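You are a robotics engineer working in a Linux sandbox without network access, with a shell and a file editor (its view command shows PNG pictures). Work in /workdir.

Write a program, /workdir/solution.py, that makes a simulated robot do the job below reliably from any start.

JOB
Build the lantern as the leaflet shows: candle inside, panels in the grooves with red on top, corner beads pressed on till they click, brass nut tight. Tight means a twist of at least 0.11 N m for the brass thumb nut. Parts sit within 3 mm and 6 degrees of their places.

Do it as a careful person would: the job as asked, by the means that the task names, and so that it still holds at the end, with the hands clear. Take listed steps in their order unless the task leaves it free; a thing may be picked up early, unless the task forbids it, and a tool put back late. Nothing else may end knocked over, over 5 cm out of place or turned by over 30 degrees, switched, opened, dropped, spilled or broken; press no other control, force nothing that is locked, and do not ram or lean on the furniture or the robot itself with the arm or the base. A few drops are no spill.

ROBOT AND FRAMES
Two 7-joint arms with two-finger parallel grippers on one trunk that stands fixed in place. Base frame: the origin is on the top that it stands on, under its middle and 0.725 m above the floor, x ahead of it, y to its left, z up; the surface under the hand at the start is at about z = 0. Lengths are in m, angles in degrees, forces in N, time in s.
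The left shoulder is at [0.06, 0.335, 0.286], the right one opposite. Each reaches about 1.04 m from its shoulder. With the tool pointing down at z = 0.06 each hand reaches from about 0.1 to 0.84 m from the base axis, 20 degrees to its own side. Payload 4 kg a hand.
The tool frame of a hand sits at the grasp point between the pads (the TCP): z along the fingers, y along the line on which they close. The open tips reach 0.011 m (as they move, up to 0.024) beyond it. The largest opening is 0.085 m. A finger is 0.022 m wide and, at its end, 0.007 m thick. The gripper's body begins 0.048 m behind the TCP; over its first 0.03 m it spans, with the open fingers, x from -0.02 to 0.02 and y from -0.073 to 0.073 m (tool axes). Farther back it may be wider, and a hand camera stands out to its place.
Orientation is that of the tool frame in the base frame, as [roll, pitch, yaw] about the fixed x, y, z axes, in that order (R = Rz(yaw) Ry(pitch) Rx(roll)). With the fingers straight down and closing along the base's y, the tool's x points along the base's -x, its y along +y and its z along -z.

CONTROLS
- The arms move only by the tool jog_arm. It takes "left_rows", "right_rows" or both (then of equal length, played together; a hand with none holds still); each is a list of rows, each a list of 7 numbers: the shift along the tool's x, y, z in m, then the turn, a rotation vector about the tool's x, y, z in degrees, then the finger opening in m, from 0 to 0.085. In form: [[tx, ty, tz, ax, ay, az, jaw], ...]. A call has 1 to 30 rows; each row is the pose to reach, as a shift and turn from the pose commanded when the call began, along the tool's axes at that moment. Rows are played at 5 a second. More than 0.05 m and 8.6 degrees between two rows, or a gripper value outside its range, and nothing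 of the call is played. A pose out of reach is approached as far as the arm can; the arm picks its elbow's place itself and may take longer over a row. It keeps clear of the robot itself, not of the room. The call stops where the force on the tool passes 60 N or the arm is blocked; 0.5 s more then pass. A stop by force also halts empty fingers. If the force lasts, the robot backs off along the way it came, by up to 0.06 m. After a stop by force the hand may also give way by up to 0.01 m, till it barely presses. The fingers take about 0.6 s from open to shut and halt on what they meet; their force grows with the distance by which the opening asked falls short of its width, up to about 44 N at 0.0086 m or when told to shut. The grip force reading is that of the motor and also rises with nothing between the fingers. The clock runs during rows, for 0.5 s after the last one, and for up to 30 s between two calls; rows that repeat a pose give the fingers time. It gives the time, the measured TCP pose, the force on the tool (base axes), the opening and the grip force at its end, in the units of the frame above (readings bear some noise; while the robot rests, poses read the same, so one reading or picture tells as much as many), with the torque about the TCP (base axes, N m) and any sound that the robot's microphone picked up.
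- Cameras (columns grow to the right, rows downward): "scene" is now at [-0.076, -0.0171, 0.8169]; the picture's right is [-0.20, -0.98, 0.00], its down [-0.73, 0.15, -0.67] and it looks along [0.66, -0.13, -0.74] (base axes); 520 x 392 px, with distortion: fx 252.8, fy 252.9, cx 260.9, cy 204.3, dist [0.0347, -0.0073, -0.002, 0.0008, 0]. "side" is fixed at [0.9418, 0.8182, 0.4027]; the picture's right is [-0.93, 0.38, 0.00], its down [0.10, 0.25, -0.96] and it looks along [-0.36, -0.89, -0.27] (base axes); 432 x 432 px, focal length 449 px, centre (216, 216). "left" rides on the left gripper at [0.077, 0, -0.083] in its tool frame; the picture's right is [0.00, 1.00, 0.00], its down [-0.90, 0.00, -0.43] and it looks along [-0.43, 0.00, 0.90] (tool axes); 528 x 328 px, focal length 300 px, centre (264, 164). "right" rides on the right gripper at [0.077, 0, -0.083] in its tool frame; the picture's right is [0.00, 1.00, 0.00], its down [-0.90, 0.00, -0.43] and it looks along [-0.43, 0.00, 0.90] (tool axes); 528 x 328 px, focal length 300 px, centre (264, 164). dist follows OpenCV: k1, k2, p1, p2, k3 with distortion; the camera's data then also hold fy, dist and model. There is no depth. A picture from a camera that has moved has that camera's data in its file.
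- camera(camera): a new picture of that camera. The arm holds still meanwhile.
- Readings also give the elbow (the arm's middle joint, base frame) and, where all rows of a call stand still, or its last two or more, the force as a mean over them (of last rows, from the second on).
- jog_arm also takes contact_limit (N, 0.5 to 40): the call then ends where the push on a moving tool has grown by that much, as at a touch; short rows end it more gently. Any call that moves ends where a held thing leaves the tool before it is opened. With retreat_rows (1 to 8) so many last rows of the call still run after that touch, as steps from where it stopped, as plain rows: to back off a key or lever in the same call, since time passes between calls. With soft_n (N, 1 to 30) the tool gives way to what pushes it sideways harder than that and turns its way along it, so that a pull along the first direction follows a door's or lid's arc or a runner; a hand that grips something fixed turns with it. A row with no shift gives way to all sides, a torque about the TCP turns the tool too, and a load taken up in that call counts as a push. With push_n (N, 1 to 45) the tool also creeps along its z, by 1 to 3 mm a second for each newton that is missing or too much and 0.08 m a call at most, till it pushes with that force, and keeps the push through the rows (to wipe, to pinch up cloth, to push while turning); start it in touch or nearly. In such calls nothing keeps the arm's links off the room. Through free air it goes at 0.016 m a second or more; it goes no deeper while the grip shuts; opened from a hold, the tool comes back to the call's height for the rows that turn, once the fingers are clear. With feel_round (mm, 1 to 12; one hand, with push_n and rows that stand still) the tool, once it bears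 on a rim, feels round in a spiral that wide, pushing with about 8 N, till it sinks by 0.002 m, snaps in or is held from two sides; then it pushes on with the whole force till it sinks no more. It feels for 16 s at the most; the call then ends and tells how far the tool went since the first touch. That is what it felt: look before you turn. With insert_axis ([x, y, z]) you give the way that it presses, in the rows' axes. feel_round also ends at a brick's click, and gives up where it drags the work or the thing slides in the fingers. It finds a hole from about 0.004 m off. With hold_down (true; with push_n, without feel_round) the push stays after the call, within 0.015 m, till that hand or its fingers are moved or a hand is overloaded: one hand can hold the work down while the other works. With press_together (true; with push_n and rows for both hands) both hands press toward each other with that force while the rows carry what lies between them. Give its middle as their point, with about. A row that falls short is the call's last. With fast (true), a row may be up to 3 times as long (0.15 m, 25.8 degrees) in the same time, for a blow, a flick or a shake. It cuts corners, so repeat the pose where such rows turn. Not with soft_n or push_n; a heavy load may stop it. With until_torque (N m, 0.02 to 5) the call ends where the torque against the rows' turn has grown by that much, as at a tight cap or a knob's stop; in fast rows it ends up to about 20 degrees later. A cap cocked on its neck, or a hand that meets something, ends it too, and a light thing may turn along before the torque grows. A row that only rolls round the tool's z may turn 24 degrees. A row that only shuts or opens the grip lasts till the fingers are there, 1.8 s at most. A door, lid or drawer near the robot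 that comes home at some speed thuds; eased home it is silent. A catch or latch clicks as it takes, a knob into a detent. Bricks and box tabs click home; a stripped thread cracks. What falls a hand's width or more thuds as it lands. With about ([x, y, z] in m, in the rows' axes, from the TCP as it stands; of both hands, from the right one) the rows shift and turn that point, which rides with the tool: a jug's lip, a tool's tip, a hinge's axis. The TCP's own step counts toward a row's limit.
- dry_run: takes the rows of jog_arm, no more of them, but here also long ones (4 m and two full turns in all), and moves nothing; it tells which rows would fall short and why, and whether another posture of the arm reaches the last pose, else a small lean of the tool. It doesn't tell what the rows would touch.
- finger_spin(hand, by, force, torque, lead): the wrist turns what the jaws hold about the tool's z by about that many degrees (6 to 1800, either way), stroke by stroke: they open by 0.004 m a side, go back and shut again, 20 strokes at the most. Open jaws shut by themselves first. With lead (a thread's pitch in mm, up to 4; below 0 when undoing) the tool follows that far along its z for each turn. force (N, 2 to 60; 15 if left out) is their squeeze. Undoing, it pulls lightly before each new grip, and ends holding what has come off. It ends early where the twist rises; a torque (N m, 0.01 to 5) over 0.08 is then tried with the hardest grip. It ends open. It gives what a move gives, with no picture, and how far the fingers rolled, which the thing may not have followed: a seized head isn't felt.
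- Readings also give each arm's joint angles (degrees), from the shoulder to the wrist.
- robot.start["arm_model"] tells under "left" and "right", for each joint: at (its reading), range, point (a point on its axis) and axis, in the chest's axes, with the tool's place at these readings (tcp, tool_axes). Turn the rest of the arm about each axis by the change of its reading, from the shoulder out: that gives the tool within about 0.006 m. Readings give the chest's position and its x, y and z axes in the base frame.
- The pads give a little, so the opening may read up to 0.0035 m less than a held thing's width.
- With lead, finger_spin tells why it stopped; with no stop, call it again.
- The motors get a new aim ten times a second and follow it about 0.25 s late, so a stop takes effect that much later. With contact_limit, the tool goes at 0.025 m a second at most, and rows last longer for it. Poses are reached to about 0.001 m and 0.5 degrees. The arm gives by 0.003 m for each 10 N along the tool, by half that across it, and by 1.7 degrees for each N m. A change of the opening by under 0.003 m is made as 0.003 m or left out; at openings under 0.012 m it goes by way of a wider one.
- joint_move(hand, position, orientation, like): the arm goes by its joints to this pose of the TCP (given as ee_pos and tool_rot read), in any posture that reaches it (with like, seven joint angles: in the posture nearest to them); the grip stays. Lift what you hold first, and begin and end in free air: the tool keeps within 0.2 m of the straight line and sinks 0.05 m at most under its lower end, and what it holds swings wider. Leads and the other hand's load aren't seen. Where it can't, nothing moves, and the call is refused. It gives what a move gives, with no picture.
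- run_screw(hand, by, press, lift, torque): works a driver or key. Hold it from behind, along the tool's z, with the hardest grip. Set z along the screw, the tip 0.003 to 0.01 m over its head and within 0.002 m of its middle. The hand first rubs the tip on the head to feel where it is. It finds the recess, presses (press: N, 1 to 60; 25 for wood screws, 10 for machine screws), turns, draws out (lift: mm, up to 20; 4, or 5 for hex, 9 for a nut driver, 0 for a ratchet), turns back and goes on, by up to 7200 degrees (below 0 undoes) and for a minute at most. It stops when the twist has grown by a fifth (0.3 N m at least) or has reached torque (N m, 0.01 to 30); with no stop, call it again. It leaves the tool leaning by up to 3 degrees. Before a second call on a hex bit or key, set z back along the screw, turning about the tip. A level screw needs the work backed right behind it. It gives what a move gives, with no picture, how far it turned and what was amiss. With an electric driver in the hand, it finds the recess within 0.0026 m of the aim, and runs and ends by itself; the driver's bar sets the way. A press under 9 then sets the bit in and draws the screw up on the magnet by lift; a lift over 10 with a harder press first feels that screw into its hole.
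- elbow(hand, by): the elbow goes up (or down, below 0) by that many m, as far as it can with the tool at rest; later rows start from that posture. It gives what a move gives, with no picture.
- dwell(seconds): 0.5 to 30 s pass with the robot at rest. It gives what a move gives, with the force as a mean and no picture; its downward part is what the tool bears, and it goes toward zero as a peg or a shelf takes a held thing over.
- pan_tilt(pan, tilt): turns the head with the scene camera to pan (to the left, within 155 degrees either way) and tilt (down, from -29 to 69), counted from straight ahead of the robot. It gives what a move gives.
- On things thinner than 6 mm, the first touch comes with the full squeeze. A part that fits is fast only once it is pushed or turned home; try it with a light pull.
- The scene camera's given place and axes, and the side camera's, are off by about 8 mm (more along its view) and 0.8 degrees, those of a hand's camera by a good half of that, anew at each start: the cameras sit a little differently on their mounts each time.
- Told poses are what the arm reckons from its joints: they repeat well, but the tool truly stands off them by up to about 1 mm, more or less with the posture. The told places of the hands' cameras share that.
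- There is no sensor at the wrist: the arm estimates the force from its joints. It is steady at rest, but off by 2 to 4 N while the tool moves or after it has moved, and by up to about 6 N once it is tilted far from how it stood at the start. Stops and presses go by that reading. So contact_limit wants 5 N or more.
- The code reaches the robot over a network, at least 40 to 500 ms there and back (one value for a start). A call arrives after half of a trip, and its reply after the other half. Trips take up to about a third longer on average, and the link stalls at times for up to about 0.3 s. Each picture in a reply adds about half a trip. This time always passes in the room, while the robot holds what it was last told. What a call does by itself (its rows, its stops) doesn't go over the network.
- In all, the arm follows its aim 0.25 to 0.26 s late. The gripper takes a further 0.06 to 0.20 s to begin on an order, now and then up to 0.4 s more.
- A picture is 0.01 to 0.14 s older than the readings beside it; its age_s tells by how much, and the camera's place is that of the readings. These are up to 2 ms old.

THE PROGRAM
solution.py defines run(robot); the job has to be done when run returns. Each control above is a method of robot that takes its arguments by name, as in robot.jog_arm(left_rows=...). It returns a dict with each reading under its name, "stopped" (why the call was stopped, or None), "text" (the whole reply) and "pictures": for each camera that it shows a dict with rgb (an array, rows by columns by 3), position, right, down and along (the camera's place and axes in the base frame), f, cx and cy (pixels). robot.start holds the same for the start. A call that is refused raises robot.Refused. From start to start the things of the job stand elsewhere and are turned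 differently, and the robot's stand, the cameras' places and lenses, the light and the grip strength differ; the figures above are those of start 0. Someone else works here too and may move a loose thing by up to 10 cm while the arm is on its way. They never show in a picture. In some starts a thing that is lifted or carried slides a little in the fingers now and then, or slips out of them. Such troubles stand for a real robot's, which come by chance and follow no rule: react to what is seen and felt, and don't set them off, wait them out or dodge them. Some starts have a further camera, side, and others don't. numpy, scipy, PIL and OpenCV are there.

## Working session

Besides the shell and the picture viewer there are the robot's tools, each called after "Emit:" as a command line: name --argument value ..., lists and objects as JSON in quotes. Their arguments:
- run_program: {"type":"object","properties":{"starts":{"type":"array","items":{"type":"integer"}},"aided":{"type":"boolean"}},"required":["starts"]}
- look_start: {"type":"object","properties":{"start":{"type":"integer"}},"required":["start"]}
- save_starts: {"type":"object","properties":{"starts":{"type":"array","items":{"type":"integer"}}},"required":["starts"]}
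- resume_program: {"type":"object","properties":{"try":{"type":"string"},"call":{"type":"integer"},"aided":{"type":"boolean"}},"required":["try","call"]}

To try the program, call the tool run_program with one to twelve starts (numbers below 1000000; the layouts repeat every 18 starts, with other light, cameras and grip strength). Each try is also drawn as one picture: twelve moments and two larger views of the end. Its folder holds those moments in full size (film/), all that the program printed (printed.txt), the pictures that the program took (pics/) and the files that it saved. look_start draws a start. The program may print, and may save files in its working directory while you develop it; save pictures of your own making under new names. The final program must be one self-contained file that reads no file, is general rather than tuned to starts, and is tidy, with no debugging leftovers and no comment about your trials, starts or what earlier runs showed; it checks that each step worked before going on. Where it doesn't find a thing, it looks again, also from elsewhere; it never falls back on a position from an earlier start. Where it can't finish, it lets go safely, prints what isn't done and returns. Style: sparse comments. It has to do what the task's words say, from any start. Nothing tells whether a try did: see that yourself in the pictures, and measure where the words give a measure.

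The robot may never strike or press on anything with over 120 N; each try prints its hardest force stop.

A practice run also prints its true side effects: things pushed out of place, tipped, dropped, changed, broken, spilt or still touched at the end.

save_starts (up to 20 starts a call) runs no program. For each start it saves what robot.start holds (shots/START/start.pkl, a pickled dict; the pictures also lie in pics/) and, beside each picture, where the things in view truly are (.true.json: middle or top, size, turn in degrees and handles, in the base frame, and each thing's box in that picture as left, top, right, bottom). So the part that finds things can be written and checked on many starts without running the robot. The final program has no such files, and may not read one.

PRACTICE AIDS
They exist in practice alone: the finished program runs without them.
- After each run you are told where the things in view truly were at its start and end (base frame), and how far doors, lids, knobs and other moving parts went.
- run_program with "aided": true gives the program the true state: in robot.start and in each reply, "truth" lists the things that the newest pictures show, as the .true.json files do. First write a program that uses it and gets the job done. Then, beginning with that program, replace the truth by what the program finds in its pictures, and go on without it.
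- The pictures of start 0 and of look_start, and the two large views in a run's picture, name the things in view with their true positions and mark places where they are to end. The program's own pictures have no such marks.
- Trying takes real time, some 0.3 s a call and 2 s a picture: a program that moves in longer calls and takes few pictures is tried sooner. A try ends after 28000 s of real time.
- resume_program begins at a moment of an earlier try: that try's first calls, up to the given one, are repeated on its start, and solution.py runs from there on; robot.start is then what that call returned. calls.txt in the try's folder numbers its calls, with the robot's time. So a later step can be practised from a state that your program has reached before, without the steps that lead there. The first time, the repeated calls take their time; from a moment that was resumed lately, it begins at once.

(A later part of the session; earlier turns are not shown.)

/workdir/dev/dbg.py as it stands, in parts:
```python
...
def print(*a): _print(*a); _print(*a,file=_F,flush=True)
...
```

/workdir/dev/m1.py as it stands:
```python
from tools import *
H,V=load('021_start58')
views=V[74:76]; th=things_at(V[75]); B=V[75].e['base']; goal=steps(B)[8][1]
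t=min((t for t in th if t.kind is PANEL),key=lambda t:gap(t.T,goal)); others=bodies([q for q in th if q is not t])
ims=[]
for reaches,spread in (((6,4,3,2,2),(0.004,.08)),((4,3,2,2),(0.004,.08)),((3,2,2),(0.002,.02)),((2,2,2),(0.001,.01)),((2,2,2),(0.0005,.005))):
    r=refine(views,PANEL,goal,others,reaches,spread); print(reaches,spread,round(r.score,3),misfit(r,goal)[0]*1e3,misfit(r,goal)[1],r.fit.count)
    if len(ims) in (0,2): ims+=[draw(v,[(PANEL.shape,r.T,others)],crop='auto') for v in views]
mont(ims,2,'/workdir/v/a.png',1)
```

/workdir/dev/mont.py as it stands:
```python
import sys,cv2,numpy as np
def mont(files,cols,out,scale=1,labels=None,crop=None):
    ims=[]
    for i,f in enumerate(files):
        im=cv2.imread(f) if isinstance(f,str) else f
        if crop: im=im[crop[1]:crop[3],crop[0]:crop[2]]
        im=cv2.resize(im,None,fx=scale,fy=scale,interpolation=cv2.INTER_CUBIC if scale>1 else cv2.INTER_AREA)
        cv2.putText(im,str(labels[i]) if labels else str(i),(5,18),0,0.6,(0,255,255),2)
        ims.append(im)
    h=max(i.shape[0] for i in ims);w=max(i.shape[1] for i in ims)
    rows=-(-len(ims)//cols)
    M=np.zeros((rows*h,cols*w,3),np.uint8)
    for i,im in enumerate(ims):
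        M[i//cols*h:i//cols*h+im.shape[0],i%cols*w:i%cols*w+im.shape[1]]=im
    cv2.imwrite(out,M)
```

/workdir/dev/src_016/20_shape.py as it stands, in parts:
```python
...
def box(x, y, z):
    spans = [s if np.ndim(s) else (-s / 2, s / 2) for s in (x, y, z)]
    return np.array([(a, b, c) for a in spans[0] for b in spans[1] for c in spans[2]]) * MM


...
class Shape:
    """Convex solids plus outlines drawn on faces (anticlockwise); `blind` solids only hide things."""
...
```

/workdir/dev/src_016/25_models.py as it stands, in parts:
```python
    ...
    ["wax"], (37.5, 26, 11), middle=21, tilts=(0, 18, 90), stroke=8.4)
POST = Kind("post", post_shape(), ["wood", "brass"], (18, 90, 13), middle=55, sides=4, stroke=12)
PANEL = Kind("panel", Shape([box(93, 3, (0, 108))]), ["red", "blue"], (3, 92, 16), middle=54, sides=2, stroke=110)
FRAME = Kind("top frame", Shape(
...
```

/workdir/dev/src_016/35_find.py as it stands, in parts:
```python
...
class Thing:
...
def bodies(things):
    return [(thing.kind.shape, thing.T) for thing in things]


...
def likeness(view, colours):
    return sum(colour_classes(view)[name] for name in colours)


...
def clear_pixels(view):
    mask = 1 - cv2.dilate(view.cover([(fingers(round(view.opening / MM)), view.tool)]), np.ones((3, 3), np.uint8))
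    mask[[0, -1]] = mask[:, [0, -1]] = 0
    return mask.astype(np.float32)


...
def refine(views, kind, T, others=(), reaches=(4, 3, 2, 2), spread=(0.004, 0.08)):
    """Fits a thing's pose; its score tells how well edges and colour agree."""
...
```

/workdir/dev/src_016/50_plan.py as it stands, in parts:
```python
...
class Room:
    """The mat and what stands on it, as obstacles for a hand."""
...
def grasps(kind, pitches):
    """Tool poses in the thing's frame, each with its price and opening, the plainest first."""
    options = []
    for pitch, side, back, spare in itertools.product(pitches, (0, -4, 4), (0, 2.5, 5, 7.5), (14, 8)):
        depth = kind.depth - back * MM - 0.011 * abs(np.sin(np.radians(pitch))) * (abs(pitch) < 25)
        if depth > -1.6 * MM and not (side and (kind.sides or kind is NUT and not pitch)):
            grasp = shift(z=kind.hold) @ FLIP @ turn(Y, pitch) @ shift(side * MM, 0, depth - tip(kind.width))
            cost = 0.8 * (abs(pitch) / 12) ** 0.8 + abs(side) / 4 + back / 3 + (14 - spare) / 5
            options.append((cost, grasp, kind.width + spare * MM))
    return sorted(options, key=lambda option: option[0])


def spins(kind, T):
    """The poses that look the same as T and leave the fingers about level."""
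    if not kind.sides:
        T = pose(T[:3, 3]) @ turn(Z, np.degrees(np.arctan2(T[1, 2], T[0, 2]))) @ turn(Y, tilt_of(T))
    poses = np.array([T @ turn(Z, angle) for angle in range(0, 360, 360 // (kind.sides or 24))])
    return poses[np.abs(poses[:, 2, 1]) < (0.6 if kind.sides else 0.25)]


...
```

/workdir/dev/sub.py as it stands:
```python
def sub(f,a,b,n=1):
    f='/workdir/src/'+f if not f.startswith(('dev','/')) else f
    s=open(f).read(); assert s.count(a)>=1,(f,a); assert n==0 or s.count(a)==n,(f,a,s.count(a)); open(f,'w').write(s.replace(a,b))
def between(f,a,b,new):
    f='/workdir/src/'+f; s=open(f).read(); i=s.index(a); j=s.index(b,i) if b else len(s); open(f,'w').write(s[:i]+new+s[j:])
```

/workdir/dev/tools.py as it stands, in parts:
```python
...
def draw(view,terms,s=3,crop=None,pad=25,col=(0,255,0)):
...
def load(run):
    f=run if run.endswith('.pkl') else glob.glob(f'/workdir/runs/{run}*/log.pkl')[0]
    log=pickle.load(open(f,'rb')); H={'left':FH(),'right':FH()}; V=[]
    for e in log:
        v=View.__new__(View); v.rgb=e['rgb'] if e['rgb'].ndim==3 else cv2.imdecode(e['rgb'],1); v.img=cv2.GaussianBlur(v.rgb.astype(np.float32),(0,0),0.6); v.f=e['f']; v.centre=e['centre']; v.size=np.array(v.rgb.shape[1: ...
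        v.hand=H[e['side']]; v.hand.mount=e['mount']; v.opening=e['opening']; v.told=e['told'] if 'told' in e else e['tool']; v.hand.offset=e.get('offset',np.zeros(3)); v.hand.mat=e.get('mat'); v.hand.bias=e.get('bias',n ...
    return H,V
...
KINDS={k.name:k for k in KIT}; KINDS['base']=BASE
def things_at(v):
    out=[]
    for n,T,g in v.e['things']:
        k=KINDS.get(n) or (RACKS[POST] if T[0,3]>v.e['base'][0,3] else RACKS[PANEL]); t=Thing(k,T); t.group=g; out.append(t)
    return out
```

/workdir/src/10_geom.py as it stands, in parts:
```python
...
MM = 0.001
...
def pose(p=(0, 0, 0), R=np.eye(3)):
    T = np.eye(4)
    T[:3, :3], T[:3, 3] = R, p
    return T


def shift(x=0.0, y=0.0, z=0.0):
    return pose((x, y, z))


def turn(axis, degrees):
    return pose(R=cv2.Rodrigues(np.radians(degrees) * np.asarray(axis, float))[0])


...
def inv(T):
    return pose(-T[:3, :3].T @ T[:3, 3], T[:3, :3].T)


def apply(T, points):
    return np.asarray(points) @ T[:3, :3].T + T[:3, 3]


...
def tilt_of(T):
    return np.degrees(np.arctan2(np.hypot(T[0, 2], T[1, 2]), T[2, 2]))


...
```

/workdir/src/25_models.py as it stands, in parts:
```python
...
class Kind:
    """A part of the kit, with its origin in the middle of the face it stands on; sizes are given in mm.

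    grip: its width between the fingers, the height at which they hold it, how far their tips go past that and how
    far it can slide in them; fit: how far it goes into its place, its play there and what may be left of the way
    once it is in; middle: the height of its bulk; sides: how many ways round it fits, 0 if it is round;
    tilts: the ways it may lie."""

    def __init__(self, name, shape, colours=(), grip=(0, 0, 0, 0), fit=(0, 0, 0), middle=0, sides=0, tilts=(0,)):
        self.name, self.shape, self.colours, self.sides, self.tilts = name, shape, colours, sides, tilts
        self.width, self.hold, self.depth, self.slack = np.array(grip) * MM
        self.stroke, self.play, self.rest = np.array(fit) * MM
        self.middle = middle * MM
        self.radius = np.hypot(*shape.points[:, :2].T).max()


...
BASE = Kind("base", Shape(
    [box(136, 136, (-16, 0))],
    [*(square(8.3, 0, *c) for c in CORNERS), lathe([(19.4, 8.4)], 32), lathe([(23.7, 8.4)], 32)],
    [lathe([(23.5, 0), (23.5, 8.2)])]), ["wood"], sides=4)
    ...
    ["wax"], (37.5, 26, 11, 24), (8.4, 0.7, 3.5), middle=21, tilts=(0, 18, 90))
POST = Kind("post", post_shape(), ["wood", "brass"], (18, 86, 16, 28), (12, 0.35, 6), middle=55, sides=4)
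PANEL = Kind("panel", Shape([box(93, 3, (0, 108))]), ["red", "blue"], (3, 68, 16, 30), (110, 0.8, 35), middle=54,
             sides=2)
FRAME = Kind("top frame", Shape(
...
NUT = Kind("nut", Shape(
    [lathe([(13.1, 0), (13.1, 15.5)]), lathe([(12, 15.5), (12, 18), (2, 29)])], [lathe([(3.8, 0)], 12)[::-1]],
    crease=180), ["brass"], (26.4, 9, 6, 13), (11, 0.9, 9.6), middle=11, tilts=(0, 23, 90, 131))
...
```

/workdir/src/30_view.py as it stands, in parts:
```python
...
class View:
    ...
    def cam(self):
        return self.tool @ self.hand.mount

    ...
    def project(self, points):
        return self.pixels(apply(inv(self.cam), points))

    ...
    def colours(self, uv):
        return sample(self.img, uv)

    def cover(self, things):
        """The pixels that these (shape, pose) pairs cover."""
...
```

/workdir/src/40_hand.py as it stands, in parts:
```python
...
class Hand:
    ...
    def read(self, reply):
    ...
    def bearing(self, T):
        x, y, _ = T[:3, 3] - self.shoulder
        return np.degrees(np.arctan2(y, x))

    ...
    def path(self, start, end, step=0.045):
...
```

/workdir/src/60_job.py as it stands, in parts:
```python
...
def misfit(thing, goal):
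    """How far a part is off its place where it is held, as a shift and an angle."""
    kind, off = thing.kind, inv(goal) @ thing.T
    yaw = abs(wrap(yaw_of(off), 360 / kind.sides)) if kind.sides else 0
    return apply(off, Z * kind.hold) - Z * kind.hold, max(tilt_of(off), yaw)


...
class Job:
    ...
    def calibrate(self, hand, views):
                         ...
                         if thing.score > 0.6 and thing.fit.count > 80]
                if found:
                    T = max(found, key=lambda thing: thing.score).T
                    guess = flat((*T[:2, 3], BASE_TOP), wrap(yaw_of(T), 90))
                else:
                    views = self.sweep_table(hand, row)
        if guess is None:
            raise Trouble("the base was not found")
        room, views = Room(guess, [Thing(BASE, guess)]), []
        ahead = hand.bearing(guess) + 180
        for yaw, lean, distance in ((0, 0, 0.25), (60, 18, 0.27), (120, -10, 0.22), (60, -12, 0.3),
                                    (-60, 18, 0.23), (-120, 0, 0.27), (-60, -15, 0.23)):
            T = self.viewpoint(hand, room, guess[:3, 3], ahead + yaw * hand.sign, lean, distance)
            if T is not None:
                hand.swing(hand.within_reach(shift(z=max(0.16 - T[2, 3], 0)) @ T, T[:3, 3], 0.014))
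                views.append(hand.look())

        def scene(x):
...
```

View /workdir/v/a.png

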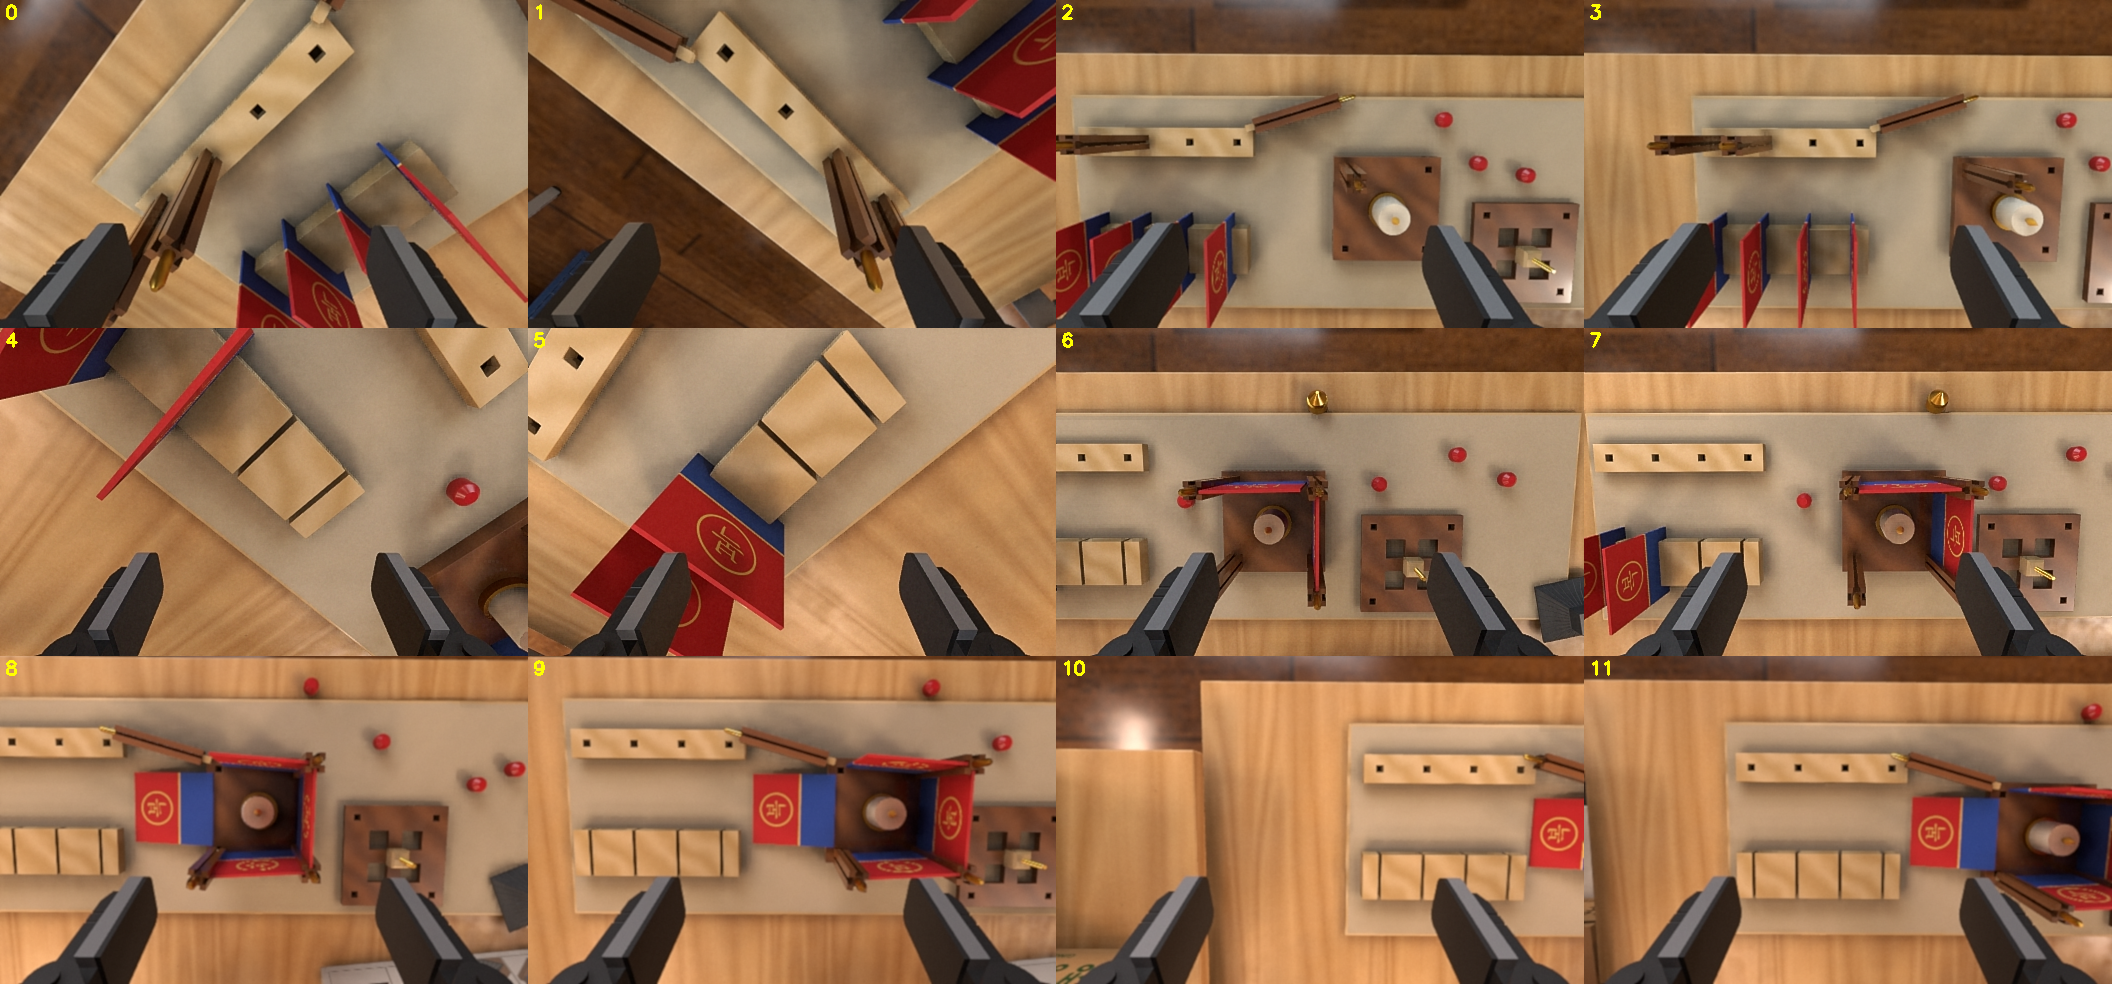

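```bash
cd /workdir/dev && cp -r ../src src_021 && cat > m2.py <<'E'
from tools import *
H,V=load('021_start58')
views=V[71:74]; th=things_at(V[73]); 
t=min((t for t in th if t.kind is PANEL),key=lambda t:np.linalg.norm(t.middle-[.495,.381,.063])); others=bodies([q for q in th if q is not t])
T=refine(views,PANEL,t.T,others).T
zs=np.arange(30,60,.5)
for v in views[:2]:
    for y in (1.5,-1.5):
        if apply(inv(T),v.cam[:3,3])[1]*y<0: continue
        P=np.array([[(x,y,z) for x in np.arange(-30,31,3)] for z in zs])*MM
        c=v.colours(v.project(apply(T,P))).mean(1)
        print([(z,*q.astype(int).tolist()) for z,q in zip(zs.tolist(),c)][10:44])
E
python3 m2.py
```

```text
[(35.0, 45, 43, 67), (35.5, 46, 44, 67), (36.0, 48, 44, 67), (36.5, 49, 44, 67), (37.0, 51, 45, 66), (37.5, 53, 46, 66), (38.0, 56, 47, 66), (38.5, 59, 48, 66), (39.0, 63, 49, 66), (39.5, 67, 51, 66), (40.0, 72, 53, 66), (40.5, 76, 55, 66), (41.0, 81, 57, 67), (41.5, 87, 60, 67), (42.0, 92, 62, 67), (42.5, 98, 64, 67), (43.0, 104, 66, 67), (43.5, 109, 68, 67), (44.0, 115, 69, 66), (44.5, 119, 70, 65), (45.0, 124, 71, 63), (45.5, 128, 71, 61), (46.0, 131, 70, 59), (46.5, 134, 69, 56), (47.0, 136, 68, 54), (47.5, 138, 66, 50), (48.0, 139, 64, 47), (48.5, 140, 62, 44), (49.0, 141, 60, 41), (49.5, 141, 57, 39), (50.0, 142, 55, 36), (50.5, 143, 54, 34), (51.0, 143, 53, 33), (51.5, 144, 52, 31)]
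[(35.0, 47, 52, 88), (35.5, 48, 52, 88), (36.0, 50, 52, 88), (36.5, 51, 53, 87), (37.0, 53, 53, 87), (37.5, 56, 54, 86), (38.0, 59, 55, 86), (38.5, 63, 57, 86), (39.0, 68, 59, 85), (39.5, 74, 62, 86), (40.0, 81, 65, 86), (40.5, 88, 69, 87), (41.0, 97, 73, 87), (41.5, 105, 77, 88), (42.0, 115, 81, 88), (42.5, 124, 85, 89), (43.0, 133, 89, 88), (43.5, 141, 92, 88), (44.0, 149, 94, 86), (44.5, 155, 95, 84), (45.0, 161, 95, 81), (45.5, 165, 93, 77), (46.0, 169, 91, 73), (46.5, 171, 88, 68), (47.0, 172, 84, 63), (47.5, 172, 79, 57), (48.0, 172, 75, 51), (48.5, 171, 70, 46), (49.0, 171, 65, 42), (49.5, 170, 61, 38), (50.0, 170, 59, 35), (50.5, 170, 56, 33), (51.0, 171, 55, 32), (51.5, 172, 55, 32)]
```

```bash
cd /workdir/dev && python3 - <<'E'
from sub import *
sub('25_models.py','''PANEL = Kind("panel", Shape([box(93, 3, (0, 108))]), ["red", "blue"], (3, 68, 16, 30), (110, 0.8, 35), middle=54,
             sides=2)''','''STRIPE = np.array([(46, -1.5, 43.2), (46, -1.5, 45.6), (-46, -1.5, 45.6), (-46, -1.5, 43.2)]) * MM
PANEL = Kind("panel", Shape([box(93, 3, (0, 108))], [STRIPE, STRIPE * (-1, -1, 1)]), ["red", "blue"], (3, 68, 16, 30),
             (110, 0.8, 35), middle=54, sides=2)''')
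sub('60_job.py','room, views = Room(guess, [Thing(BASE, guess)]), []\n        ahead = hand.bearing(guess) + 180','room, ahead = Room(guess, [Thing(BASE, guess)]), hand.bearing(guess) + 180')
sub('50_plan.py','''        if depth > -1.6 * MM and not (side and (kind.sides or kind is NUT and not pitch)):''','''        if depth > -1.6 * MM and not (side and kind.sides) and not (kind is NUT and not pitch and (side or back > 2.5)):''')
sub('50_plan.py','''        T = pose(T[:3, 3]) @ turn(Z, np.degrees(np.arctan2(T[1, 2], T[0, 2]))) @ turn(Y, tilt_of(T))''','''        towards = np.degrees(np.arctan2(T[1, 2], T[0, 2]))
        T = pose(T[:3, 3]) @ turn(Z, towards) @ turn(Y, tilt_of(T)) @ turn(Z, -towards * (tilt_of(T) < 14))''')
E
cat > m3.py <<'E'
from tools import *
import re
# re-fit every 'placed' verification with loose and tight settings
for run in sys.argv[1:]:
    H,V=load(run); tr=open(glob.glob(f'/workdir/runs/{run}*/trace.txt')[0]).read(); out=[]
    for m in re.finditer(r'v(\d+) seen ([a-z ]+) \S+ \[([^\]]*)\] \S+ \[([^\]]*)\]\n#\d+ v\d+ placed',tr):
        k=int(m[1]); n=m[4].count(',')+1; views=V[k-n+1:k+1]; kind=KINDS[m[2]]; mid=np.array(m[3].split(),float)*MM
        th=things_at(V[k]); t=min((t for t in th if t.kind is kind),key=lambda t:np.linalg.norm(t.middle-mid)); others=bodies([q for q in th if q is not t])
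        a=refine(views,kind,t.T,others,(6,4,3,2,2)); b=refine(views,kind,t.T,others,(3,2,2),(.002,.02))
        f=lambda r:f"{r.score:.2f} {np.hypot(*misfit(r,t.T)[0][:2])*1e3:.1f} {misfit(r,t.T)[0][2]*1e3:.1f} {misfit(r,t.T)[1]:.1f}"
        out.append(f"{kind.name[:3]} {f(a)} | {f(b)}")
    print(run); print('\n'.join('   '.join(out[i:i+4]) for i in range(0,len(out),4)))
E
python3 m3.py 021_start55 021_start57 021_start62; python3 m1.py
(python3 p1.py 18 19 20 21 22 23 24 25 26 > /tmp/p1a.txt &  python3 p1.py 27 28 29 30 31 32 33 34 35 > /tmp/p1b.txt; wait; cat /tmp/p1a.txt /tmp/p1b.txt)
```

```text
021_start55
bea 0.80 1.0 -1.0 1.2 | 0.79 1.0 -0.8 0.1   can 0.67 0.5 0.4 2.0 | 0.64 0.2 0.3 0.4   pos 0.71 0.5 0.8 0.2 | 0.71 0.5 0.7 0.1   pos 0.68 0.4 0.6 0.2 | 0.68 0.4 0.6 0.1
pos 0.72 1.0 0.6 0.5 | 0.72 1.0 0.6 0.4   pos 0.74 0.9 0.6 0.3 | 0.74 0.9 0.5 0.2   pan 0.86 0.4 0.2 0.5 | 0.86 0.4 0.2 0.5   pan 0.81 0.4 0.4 0.5 | 0.82 0.3 0.4 0.4
pan 0.79 0.4 0.3 0.9 | 0.81 0.3 0.4 0.8   pan 0.80 0.0 0.3 0.7 | 0.81 0.0 0.3 0.7   top 0.80 0.6 0.1 0.3 | 0.80 0.6 0.1 0.3   bea 0.81 0.3 0.4 1.0 | 0.81 0.3 0.3 0.1
bea 0.79 0.4 0.4 0.9 | 0.79 0.4 0.4 0.1   bea 0.75 0.5 0.7 1.0 | 0.75 0.5 0.7 0.1   bea 0.80 0.9 0.8 1.0 | 0.79 0.9 0.8 0.1   roo 0.60 0.3 1.0 0.5 | 0.60 0.3 0.9 0.4
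nut 0.76 0.2 0.6 0.6 | 0.75 0.1 0.5 0.1
021_start57
can 0.63 0.6 0.9 1.3 | 0.61 0.5 1.0 0.6   pos 0.67 0.9 0.9 1.1 | 0.68 0.9 0.5 0.7   pos 0.70 0.5 0.5 0.2 | 0.70 0.5 0.5 0.3   pos 0.72 0.7 0.9 0.3 | 0.72 0.7 0.8 0.2
pos 0.77 0.8 1.0 0.4 | 0.77 0.8 1.0 0.3   pan 0.90 0.5 0.3 0.7 | 0.89 0.1 0.3 0.7   pan 0.85 0.2 0.8 0.4 | 0.86 0.2 0.8 0.4   pan 0.88 0.3 0.3 0.6 | 0.88 0.1 0.3 0.6
pan 0.79 0.3 1.0 0.4 | 0.79 0.3 1.0 0.4   top 0.74 0.8 0.7 0.2 | 0.74 0.8 0.7 0.2   bea 0.76 0.4 0.7 0.8 | 0.76 0.4 0.7 0.1   bea 0.81 0.5 1.8 1.9 | 0.79 0.4 1.7 0.2
bea 0.77 0.3 0.5 1.1 | 0.76 0.3 0.5 0.1   bea 0.76 0.5 0.8 1.8 | 0.76 0.4 0.8 0.1   roo 0.65 0.8 1.6 0.2 | 0.65 0.8 1.6 0.2   nut 0.71 0.1 1.8 1.6 | 0.74 0.2 1.7 0.1
021_start62
bea 0.81 1.5 0.5 2.0 | 0.79 1.5 0.5 0.2   can 0.62 0.6 0.3 1.9 | 0.61 0.3 0.1 0.7   pos 0.69 0.2 0.6 0.2 | 0.69 0.2 0.6 0.2   pos 0.73 0.6 0.5 0.2 | 0.73 0.6 0.5 0.1
pos 0.70 0.0 0.5 0.3 | 0.71 0.0 0.5 0.2   pos 0.69 0.6 -0.2 0.2 | 0.69 0.6 -0.2 0.2   pan 0.87 0.5 0.6 0.5 | 0.87 0.2 0.6 0.2   pan 0.85 0.4 1.1 0.3 | 0.84 0.4 1.1 0.3
pan 0.79 0.4 -0.3 0.4 | 0.79 0.4 -0.3 0.4   pan 0.84 0.5 0.3 0.3 | 0.84 0.5 0.3 0.4   top 0.82 0.8 0.6 0.2 | 0.82 0.8 0.6 0.2   bea 0.79 0.1 1.2 1.3 | 0.77 0.1 1.0 0.1
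bea 0.81 0.4 1.5 0.5 | 0.81 0.3 1.4 0.0   bea 0.80 0.3 1.7 0.6 | 0.79 0.3 1.5 0.1   bea 0.81 0.1 1.1 0.9 | 0.81 0.2 1.0 0.1   roo 0.73 0.6 1.2 0.3 | 0.73 0.5 1.1 0.3
nut 0.76 0.2 1.3 1.8 | 0.78 0.3 1.1 0.1
(6, 4, 3, 2, 2) (0.004, 0.08) 0.813 [ 0.01 -0.77  0.36] 0.4285715099860141 274
(4, 3, 2, 2) (0.004, 0.08) 0.813 [ 0.   -0.77  0.37] 0.42482937441337754 274
(3, 2, 2) (0.002, 0.02) 0.784 [-0.06 -0.24  0.24] 0.39747989707689546 274
(2, 2, 2) (0.001, 0.01) 0.782 [-0.03 -0.28  0.2 ] 0.33118904729762705 274
(2, 2, 2) (0.0005, 0.005) 0.775 [-0.01 -0.39  0.13] 0.2002134909528337 274
0 4s beaR2.3p-15
1 21s *beaR0.7p8[0>0 tool 8,8 @0.64,-0.27] canL11.0p100[89>90 tool 11,10 @0.60,-0.17] canR5.3p-54[90>0 tool 36,54 @0.58,-0.34] beaR2.0p8 beaR2.4p-22
2 20s *beaR0.0[0>0 tool 0,0 @0.64,-0.25] nutR1.6p8[0>0 tool 8,8 @0.64,-0.41]
3 8s beaR2.3p-22
4 16s *beaR0.7p8[0>0 tool 8,8 @0.64,-0.15]
5 24s *beaR0.3[0>0 tool 0,0 @0.58,-0.34] beaR2.0 beaR17.7p135[134>90 tool 11,45 @0.55,-0.22] beaR7.4p45[90>0 tool 45,45 @0.55,-0.23]
6 1s 
7 5s canL3.4p8 beaR2.6p8 nutR0.6p8[0>0 tool 8,8 @0.64,-0.23]
8 5s *beaR0.0[0>0 tool 0,0 @0.61,-0.33]
9 5s canL8.6p90[90>90 tool 0,0 @0.46,0.02] canR4.6p45[90>0 tool 45,45 @0.47,0.00] topL2.4p-22
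10 12s *beaR0.7p8[0>0 tool 8,8 @0.64,-0.34]
11 3s nutR11.3p-110[132>90 tool 22,20 @0.65,-0.34] nutR6.5p-36[90>0 tool 54,36 @0.64,-0.34]
12 4s canL2.1p22 nutR2.2p22[27>0 tool 8,22 @0.64,-0.25]
13 6s canR11.0p120[89>90 tool 31,30 @0.64,-0.24] canR4.5p-45[90>0 tool 45,45 @0.64,-0.27]
14 14s *beaR0.0[0>0 tool 0,0 @0.64,-0.40]
15 20s *beaR0.6[0>0 tool 0,0 @0.58,-0.34] canR9.9p110[88>90 tool 22,20 @0.64,-0.16] canR4.4p45[90>0 tool 45,45 @0.64,-0.19] beaR2.1
16 22s *beaR0.3[0>0 tool 0,0 @0.64,-0.27]
17 1s 
```

```bash
cd /workdir/dev && python3 - <<'E'
from sub import *
sub('25_models.py','''    once it is in; middle: the height of its bulk; sides: how many ways round it fits, 0 if it is round;
    tilts: the ways it may lie."""

    def __init__(self, name, shape, colours=(), grip=(0, 0, 0, 0), fit=(0, 0, 0), middle=0, sides=0, tilts=(0,)):''','''    once it is in; middle: the height of its bulk; sides: how many ways round it fits, 0 if it is round;
    tilts: the ways it may lie; split: the height at which its second colour begins."""

    def __init__(self, name, shape, colours=(), grip=(0, 0, 0, 0), fit=(0, 0, 0), middle=0, sides=0, tilts=(0,),
                 split=np.inf):''')
sub('25_models.py','self.middle = middle * MM','self.middle, self.split = middle * MM, split * MM')
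sub('25_models.py','middle=55, sides=4)','middle=55, sides=4,\n            split=111)')
sub('25_models.py','["red", "blue"], (3, 68, 16, 30),\n             (110, 0.8, 35), middle=54, sides=2)','["blue", "red"], (3, 68, 16, 30),\n             (110, 0.8, 35), middle=54, sides=2, split=44)')
open('/workdir/src/35_find.py','a').write('''

def evidence(view, kind, area, known):
    """For each of the kind's colours, how much each pixel speaks for a thing that is not yet known."""
    alike = [thing for thing in known if set(thing.kind.colours) & set(kind.colours)]
    table = view.cover([(Shape([box(*(np.array(area) / MM), 1)]), np.eye(4))])
    free = table * (1 - cv2.dilate(view.cover(bodies(alike)), np.ones((7, 7), np.uint8)))
    bare = 1 - view.cover(bodies(known))
    return np.dstack([(likeness(view, [colour]) * free - 0.35 * bare) * clear_pixels(view) for colour in kind.colours])


def find_fallen(views, kind, area, known, random=np.random.default_rng(0)):
    """A thing in any pose: poses are bred to cover as much as they can of its unexplained colours."""
    points = random.permutation(kind.shape.cloud)[:70]
    paint, points = (points[:, 2] > kind.split).astype(int), points - Z * kind.middle
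    faces = np.prod(np.ptp(kind.shape.points, axis=0)) / np.ptp(kind.shape.points, axis=0)
    maps = [evidence(view, kind, area, known) for view in views]

    def merit(places, turns):
        R = turns.as_matrix()
        cloud = places[:, None] + points @ R.transpose(0, 2, 1)
        total = np.minimum(cloud[..., 2].min(1), 0) * 5
        for view, weights in zip(views, maps):
            u, v = np.moveaxis(np.clip(view.project(cloud) + 0.5, 0, view.size - 1).astype(int), 2, 0)
            sight = places - view.cam[:3, 3]
            size = np.abs(np.einsum("ni,nij->nj", sight, R)) @ faces / np.linalg.norm(sight, axis=1) ** 3
            total += weights[v, u, paint].mean(1) * size
        return total

    def breed():
        places = np.c_[random.uniform(*np.transpose(area), (6000, 2)), random.uniform(0.01, 0.08, 6000)]
        turns = Rotation.from_quat(random.normal(size=(6000, 4)))
        for spread in np.geomspace(1, 0.03, 24):
            parents = np.argsort(-merit(places, turns))[:60].repeat(20)
            change = random.normal(size=(1200, 6)) * spread * (np.arange(1200) % 20 > 0)[:, None]
            places, turns = places[parents] + 0.015 * change[:, :3], turns[parents] * Rotation.from_rotvec(0.4 * change[:, 3:])
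        return pose(places[0], turns[0].as_matrix())

    guesses = [T @ turn(Y, flip) @ turn(Z, roll) @ shift(z=-kind.middle) for T in (breed(), breed(), breed())
               for flip in ((0, 180) if kind is POST else (0,)) for roll in ((0, 30, 60) if kind is POST else (0,))]
    return max((refine(views, kind, T, bodies(known), (8, 5, 3, 2, 2)) for T in guesses), key=lambda thing: thing.score)
''')
E
cat > g1.py <<'E'
from tools import *
import time
ims=[]
def test(run,ks,kind,drop):
    H,V=load(run); views=[V[k] for k in ks]; th=things_at(views[0]); B=views[0].e['base']
    th=[t for t in th if not drop(t)]
    area=[(B[0,3]-.2,B[0,3]+.18),(B[1,3]-.3,B[1,3]+.3)]
    for i in range(3):
        t0=time.time(); t=find_fallen(views,kind,area,th); print(run,kind.name,round(t.score,2),t.middle*1e3,round(tilt_of(t.T),1),t.T[:3,2],t.T[:3,1],round(time.time()-t0,1))
    ims.extend(draw(v,[(kind.shape,t.T,bodies(th))],crop='auto') for v in views[:2])
test('021_start54',(37,38),POST,lambda t:False)
test('021_start58',(79,80),PANEL,lambda t:False)
test('021_start58',(79,80),POST,lambda t:False)
test('018_start48',(103,104),PANEL,lambda t:False)
mont(ims,4,'/workdir/v/a.png',1)
E
python3 g1.py
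```

```text
021_start54 post 0.76 [670.92  80.48  37.38] 98.6 [ 0.29 -0.94 -0.15] [-0.96 -0.29 -0.03] 1.3
021_start54 post 0.7 [669.7   83.92  42.22] 102.3 [ 0.29 -0.93 -0.21] [-0.04  0.21 -0.98] 1.4
021_start54 post 0.69 [669.72  83.63  36.31] 97.6 [ 0.29 -0.95 -0.13] [-0.07  0.12 -0.99] 1.4
021_start58 panel 0.8 [552.2  122.61  22.94] 100.1 [ 0.03  0.98 -0.17] [-0.08  0.18  0.98] 0.9
021_start58 panel 0.58 [551.15 119.83  41.75] 67.5 [-0.01  0.92  0.38] [-0.14 -0.38  0.91] 0.9
021_start58 panel 0.81 [552.17 122.68  22.28] 99.4 [ 0.02  0.99 -0.16] [ 0.07 -0.16 -0.98] 0.9
021_start58 post 0.61 [632.56 142.59  38.08] 80.0 [-0.29 -0.94  0.17] [0.07 0.16 0.98] 1.5
021_start58 post 0.56 [626.76 134.05  65.51] 112.1 [ 0.31  0.87 -0.38] [ 0.06 -0.41 -0.91] 1.4
021_start58 post 0.71 [629.77 133.85  41.44] 98.1 [ 0.29  0.95 -0.14] [ 0.96 -0.29 -0.  ] 1.5
018_start48 panel 0.34 [563.1  -97.96 112.36] 82.0 [ 0.02 -0.99  0.14] [0.06 0.14 0.99] 0.9
018_start48 panel 0.23 [578.8  -91.03  99.22] 146.1 [ 0.48  0.28 -0.83] [ 0.88 -0.16  0.45] 0.9
018_start48 panel 0.15 [570.12 -79.76 124.66] 136.1 [ 0.67  0.18 -0.72] [ 0.74 -0.28  0.62] 0.9
```

View /workdir/v/a.png

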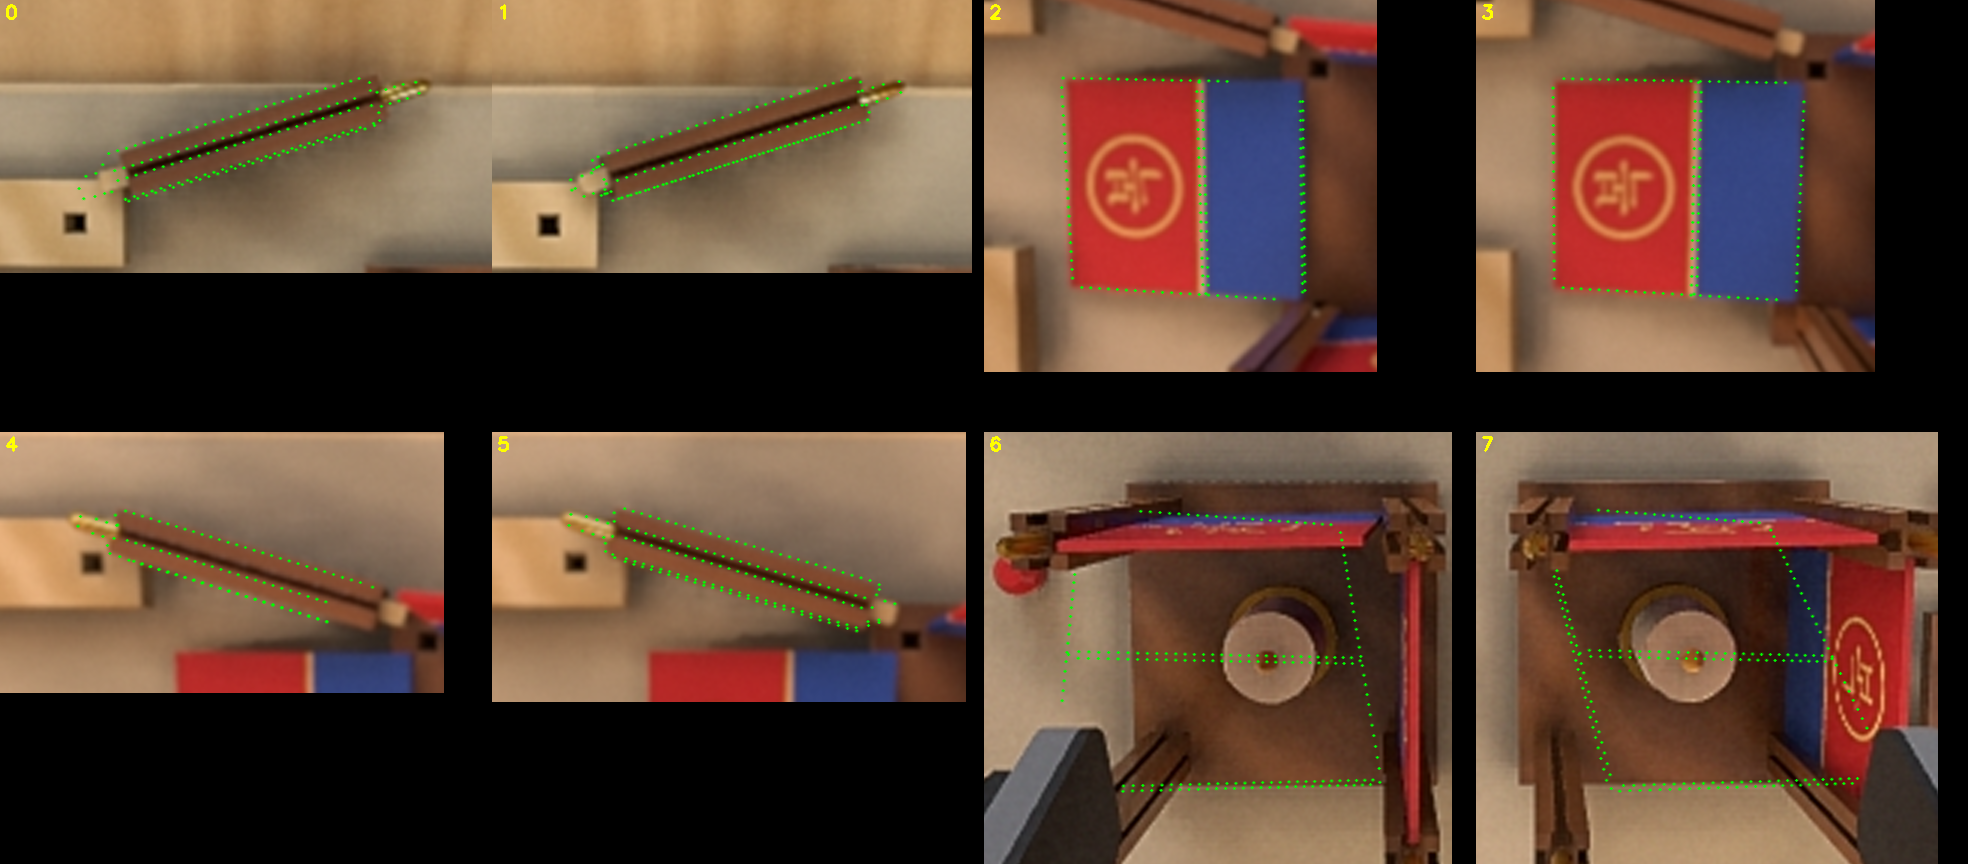

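```bash
cd /workdir && for r in runs/021_start5[45678] runs/021_start6[24] runs/018_start{45,48,59}; do echo "== $r"; grep -E "left post|move post|load post" $r/trace.txt | awk '$3=="move"{printf "\n%s:", substr($5,1,1); next} $3=="load"{n=split($0,a,/[][]/); split(a[2],q," "); printf " L(%.1f,%.1f,r%.0f)", q[2],q[3],q[6]; next} {n=split($0,a,/[][]/); split(a[2],q," "); printf " %.1f,%.1f/%.1f", q[1],q[2],$NF}'; echo; done
```

```text
== runs/021_start54

l: L(-0.4,0.1,r-1) 0.2,-0.5/2.1
l:
== runs/021_start55

l: L(0.0,-0.0,r2) 1.2,-0.1/11.9 1.0,-0.0/11.9 L(-0.1,-0.0,r-1) 0.5,-0.1/12.2 0.7,0.2/11.8 0.5,-0.3/12.3 0.2,0.1/1.3
l: L(-0.1,-0.1,r-0) 0.3,0.3/11.6 -0.5,-0.6/11.7 L(0.0,-0.0,r1) 0.1,-0.1/1.3
l: L(0.2,-0.1,r5) 0.0,0.3/11.3 0.2,0.2/11.4 L(0.2,-0.0,r1) -0.0,-1.5/12.7 0.3,0.1/11.6 -0.6,-1.1/12.5 -0.2,0.9/10.6 0.3,0.2/11.7 0.4,-0.4/13.3 L(0.1,-0.1,r0) -0.4,0.5/11.4 -0.3,0.2/11.6 -0.8,-0.1/12.0 0.1,-1.0/12.6 1.1,-0.3/11.9 0.6,0.6/11.8 L(0.0,-0.0,r-1) -0.1,-0.9/12.8 1.0,-0.9/12.6 0.6,0.1/12.1 -0.4,0.3/11.7 1.8,-0.5/12.7 1.9,0.3/12.9 L(-0.0,-0.0,r0) 0.6,1.1/11.8 -0.9,-0.0/11.8 0.5,0.4/11.5 -0.4,0.1/11.7 -0.6,0.6/11.1 0.7,0.5/11.8 L(0.1,-0.0,r-1) -0.8,-1.3/12.8 -1.2,-0.1/12.2 0.0,1.2/0.8
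l: L(-0.1,-0.1,r4) 0.4,0.8/0.9
== runs/021_start56

l: L(-0.3,-0.2,r-4) 0.2,-0.4/11.4 0.0,-0.2/1.3
l: L(-0.3,-0.2,r3) -0.1,-0.6/2.2
l: L(-0.1,-0.1,r10) -0.0,0.2/0.8
l: L(0.1,-0.2,r8) 0.9,0.3/2.0
== runs/021_start57

l: L(-0.0,0.0,r-3) -0.1,0.5/11.4 0.0,0.4/11.4 L(-0.0,0.1,r-4) -0.2,0.1/11.8 0.6,-0.3/11.9 0.2,0.1/11.6 -0.1,0.1/1.2
l: L(0.0,0.1,r-8) 0.7,0.1/10.5 -0.2,0.5/10.8 L(0.0,0.0,r5) 0.1,-0.1/11.1 -0.6,0.2/0.6
l: L(-0.0,0.1,r2) 0.3,-0.3/0.8
l: L(-0.0,0.1,r-1) -0.0,-0.4/11.6 -0.2,-0.7/1.1
== runs/021_start58

l: L(0.1,-0.0,r2) 0.1,-0.1/11.2 -0.6,0.5/0.7
l: L(0.1,0.0,r4) 0.3,-0.0/0.5
l: L(-0.1,0.0,r1) -0.1,-0.6/0.6
l: L(-0.2,0.0,r1) -0.6,-0.5/0.6
== runs/021_start62

l: L(0.2,0.0,r2) 0.1,-0.1/0.6
l: L(0.2,0.0,r4) 0.4,0.0/0.5
l: L(0.2,0.0,r0) 0.3,-0.2/0.2
l: L(-0.1,0.0,r-12) 0.0,-0.1/0.3
== runs/021_start64

l: L(0.0,0.0,r0) -0.0,-0.2/10.3 -0.0,0.1/0.6
l: L(0.0,0.0,r0) 0.3,0.1/0.9
l: L(-0.1,0.1,r-1) 0.1,0.3/0.6
l: L(-0.0,0.1,r2) 0.0,-0.2/0.6
== runs/018_start45

l: L(0.1,0.0,r4) 0.3,-0.1/0.6
l: L(0.1,0.0,r4) 0.6,-0.3/0.8
l: L(-0.0,0.1,r3) 0.5,-0.2/11.4 0.8,0.3/1.2
l: L(-0.0,0.1,r2) 0.9,-0.1/11.2 0.5,0.1/1.1
== runs/018_start48

l: L(-0.2,0.1,r5) 0.3,0.2/1.4
l: L(-0.2,0.1,r6) 0.6,0.0/1.8
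l: L(-0.1,0.1,r10) 0.7,-0.4/12.5 0.5,-1.1/12.3 L(-0.1,0.1,r-2) -0.0,-0.5/1.5
l: L(-0.1,0.1,r4) -0.1,-0.5/1.9
== runs/018_start59

l: L(0.2,0.0,r4) -0.1,-0.1/0.1
l: L(0.2,0.0,r5) 0.7,-0.0/0.2
l: L(0.1,0.1,r0) 0.7,-0.3/10.7 0.4,-0.4/0.3
l: L(0.2,-0.0,r2) 0.5,-0.4/10.1 0.6,-0.2/10.7 L(0.2,0.1,r1) 0.4,-0.7/0.3
```

```bash
cd /workdir/dev && cat > h1.py <<'E'
from tools import *
import re
def best(centre,missed,play,use):
    span = np.arange(-20, 21) * 0.175
    grid = centre + np.stack(np.meshgrid(span, span), -1).reshape(-1, 2)
    odds = (1 + ((grid - centre) ** 2).sum(1) / 1.4 ** 2) ** -2
    m=np.array(missed); off=np.abs(grid[:,None]-m[None,:,:2]).max(2)
    odds*= (1-0.7*np.exp(-.5*((grid[:,None]-m[None,:,:2])**2).sum(2)/play**2)).prod(1)
    if use:
        r=m[:,2]-np.minimum(off,2.1); r=r-(r.sum(1,keepdims=True)+10.4*0.5)/(len(m)+0.5)
        odds*=((1+(r/0.6)**2/4)**-2.5).prod(1)
    return grid[odds.argmax()]
for run in ['021_start55','021_start57','018_start48','018_start59']:
    tr=open(glob.glob(f'/workdir/runs/{run}*/trace.txt')[0]).read()
    for part in tr.split('move post')[1:]:
        H=[(*map(float,m[1].split()),float(m[2])) for m in re.finditer(r'left post \[([^\]]*)\] (\S+)',part)]
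        if len(H)<4: continue
        print(run,'hole',H[-1][:2],'  ',' '.join(f"{n}:{np.round(best(np.zeros(2),H[:n],.35,1),1)}" for n in range(1,min(len(H),12))))
E
python3 h1.py
```

```text
021_start55 hole (0.2, 0.1)    1:[0. 0.] 2:[0. 0.] 3:[0.4 0.7] 4:[0.2 0.9] 5:[0.2 0.9]
021_start55 hole (0.0, 1.2)    1:[ 0.  -0.4] 2:[-0.2 -0.5] 3:[-0.5  0.4] 4:[-0.5  0.4] 5:[-0.5  0.5] 6:[-0.7  0.5] 7:[-0.7  0.5] 8:[0.2 1.2] 9:[0.2 1.2] 10:[0.2 1.2] 11:[0.2 1.2]
021_start57 hole (-0.1, 0.1)    1:[ 0.  -0.2] 2:[ 0.  -0.4] 3:[ 0.5 -0.2] 4:[0.7 0.7] 5:[0.7 0.9]
021_start57 hole (-0.6, 0.2)    1:[0. 0.] 2:[ 0.  -0.4] 3:[0.4 0.7]
```

```bash
cd /workdir/dev && cat > mv.py <<'E'
from tools import *
import re
for run in sorted(glob.glob('/workdir/runs/01[68]_*')+glob.glob('/workdir/runs/021_*')):
    if not os.path.exists(run+'/log.pkl'): continue
    tr=open(run+'/trace.txt').read(); log=pickle.load(open(run+'/log.pkl','rb')); out=[]
    for m in re.finditer(r'#(\d+) v(\d+) seen ([a-z ]+) (\S+) \[([^\]]*)\]',tr):
        if float(m[4])<0.5: out.append(f"{m[1]}:{m[3]}:{m[4]}@{np.array(m[5].split(),float).round()}")
    print(run[14:],out[:5], 'slid',re.findall(r'load (\w+) (0\.0\d+)',tr), re.findall(r'perch ([1-9]\d*\.\d)',tr))
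E
python3 mv.py; ls ../runs/021_start55; sed -n 1,12p ../runs/021_start55/calls.txt
```

```text
016_start37 [] slid [('bead', '0.003'), ('bead', '0.003')] []
016_start41 [] slid [('candle', '0.003'), ('post', '0.003'), ('panel', '0.003'), ('panel', '0.012'), ('panel', '0.003'), ('panel', '0.009'), ('panel', '0.003'), ('bead', '0.003')] []
016_start42 [] slid [('post', '0.009'), ('panel', '0.012'), ('panel', '0.003'), ('panel', '0.006'), ('panel', '0.003'), ('panel', '0.006')] []
016_start47 [] slid [('candle', '0.003'), ('bead', '0.003'), ('bead', '0.003')] []
018_start45 [] slid [('nut', '0.003')] []
018_start48 ['344:panel:0.17@[492. 178.  53.]', '398:panel:0.38@[601. -82.  52.]'] slid [] ['2.4']
018_start49 [] slid [] []
018_start59 [] slid [('bead', '0.003'), ('bead', '0.003')] []
021_start54 ['123:post:0.02@[644. 223.  79.]', '159:post:0.1@[671. 110.  67.]', '208:post:0.12@[679.  94.  67.]', '257:post:0.11@[679.  93.  67.]', '292:post:0.1@[670. 117.  69.]'] slid [] []
021_start55 [] slid [('bead', '0.003'), ('candle', '0.003'), ('bead', '0.003'), ('bead', '0.006'), ('bead', '0.003'), ('nut', '0.003')] ['7.7']
021_start56 [] slid [('bead', '0.003'), ('post', '0.012'), ('post', '0.009'), ('bead', '0.003'), ('bead', '0.006'), ('roof', '0.003')] ['1.9', '3.1', '1.1', '1.1']
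021_start57 [] slid [] ['7.6', '1.2']
021_start58 ['358:panel:0.31@[540.  68.  53.]', '380:panel:0.32@[605.  34.  61.]', '402:panel:0.27@[604.  35.  63.]', '424:panel:0.29@[609.  36.  64.]', '433:panel:0.35@[570.  87.  50.]'] slid [] []
021_start62 ['59:bead:0.0@[660. -94.  20.]'] slid [('bead', '0.006'), ('candle', '0.003'), ('bead', '0.003'), ('bead', '0.003')] ['2.3', '1.6']
021_start64 ['421:bead:0.0@[ 692. -265.   20.]'] slid [('post', '0.003'), ('post', '0.003'), ('bead', '0.003'), ('bead', '0.003'), ('bead', '0.003')] ['14.4']
calls.txt
film
film.png
log.pkl
pics
printed.txt
solution.py
trace.txt
1 2.2 s elbow
2 5.0 s jog_arm
3 7.5 s jog_arm
4 9.1 s jog_arm
5 12.3 s jog_arm
6 15.0 s jog_arm
7 16.8 s jog_arm
8 17.1 s camera
9 19.9 s jog_arm
10 20.2 s camera
11 22.4 s jog_arm
12 22.7 s camera
```

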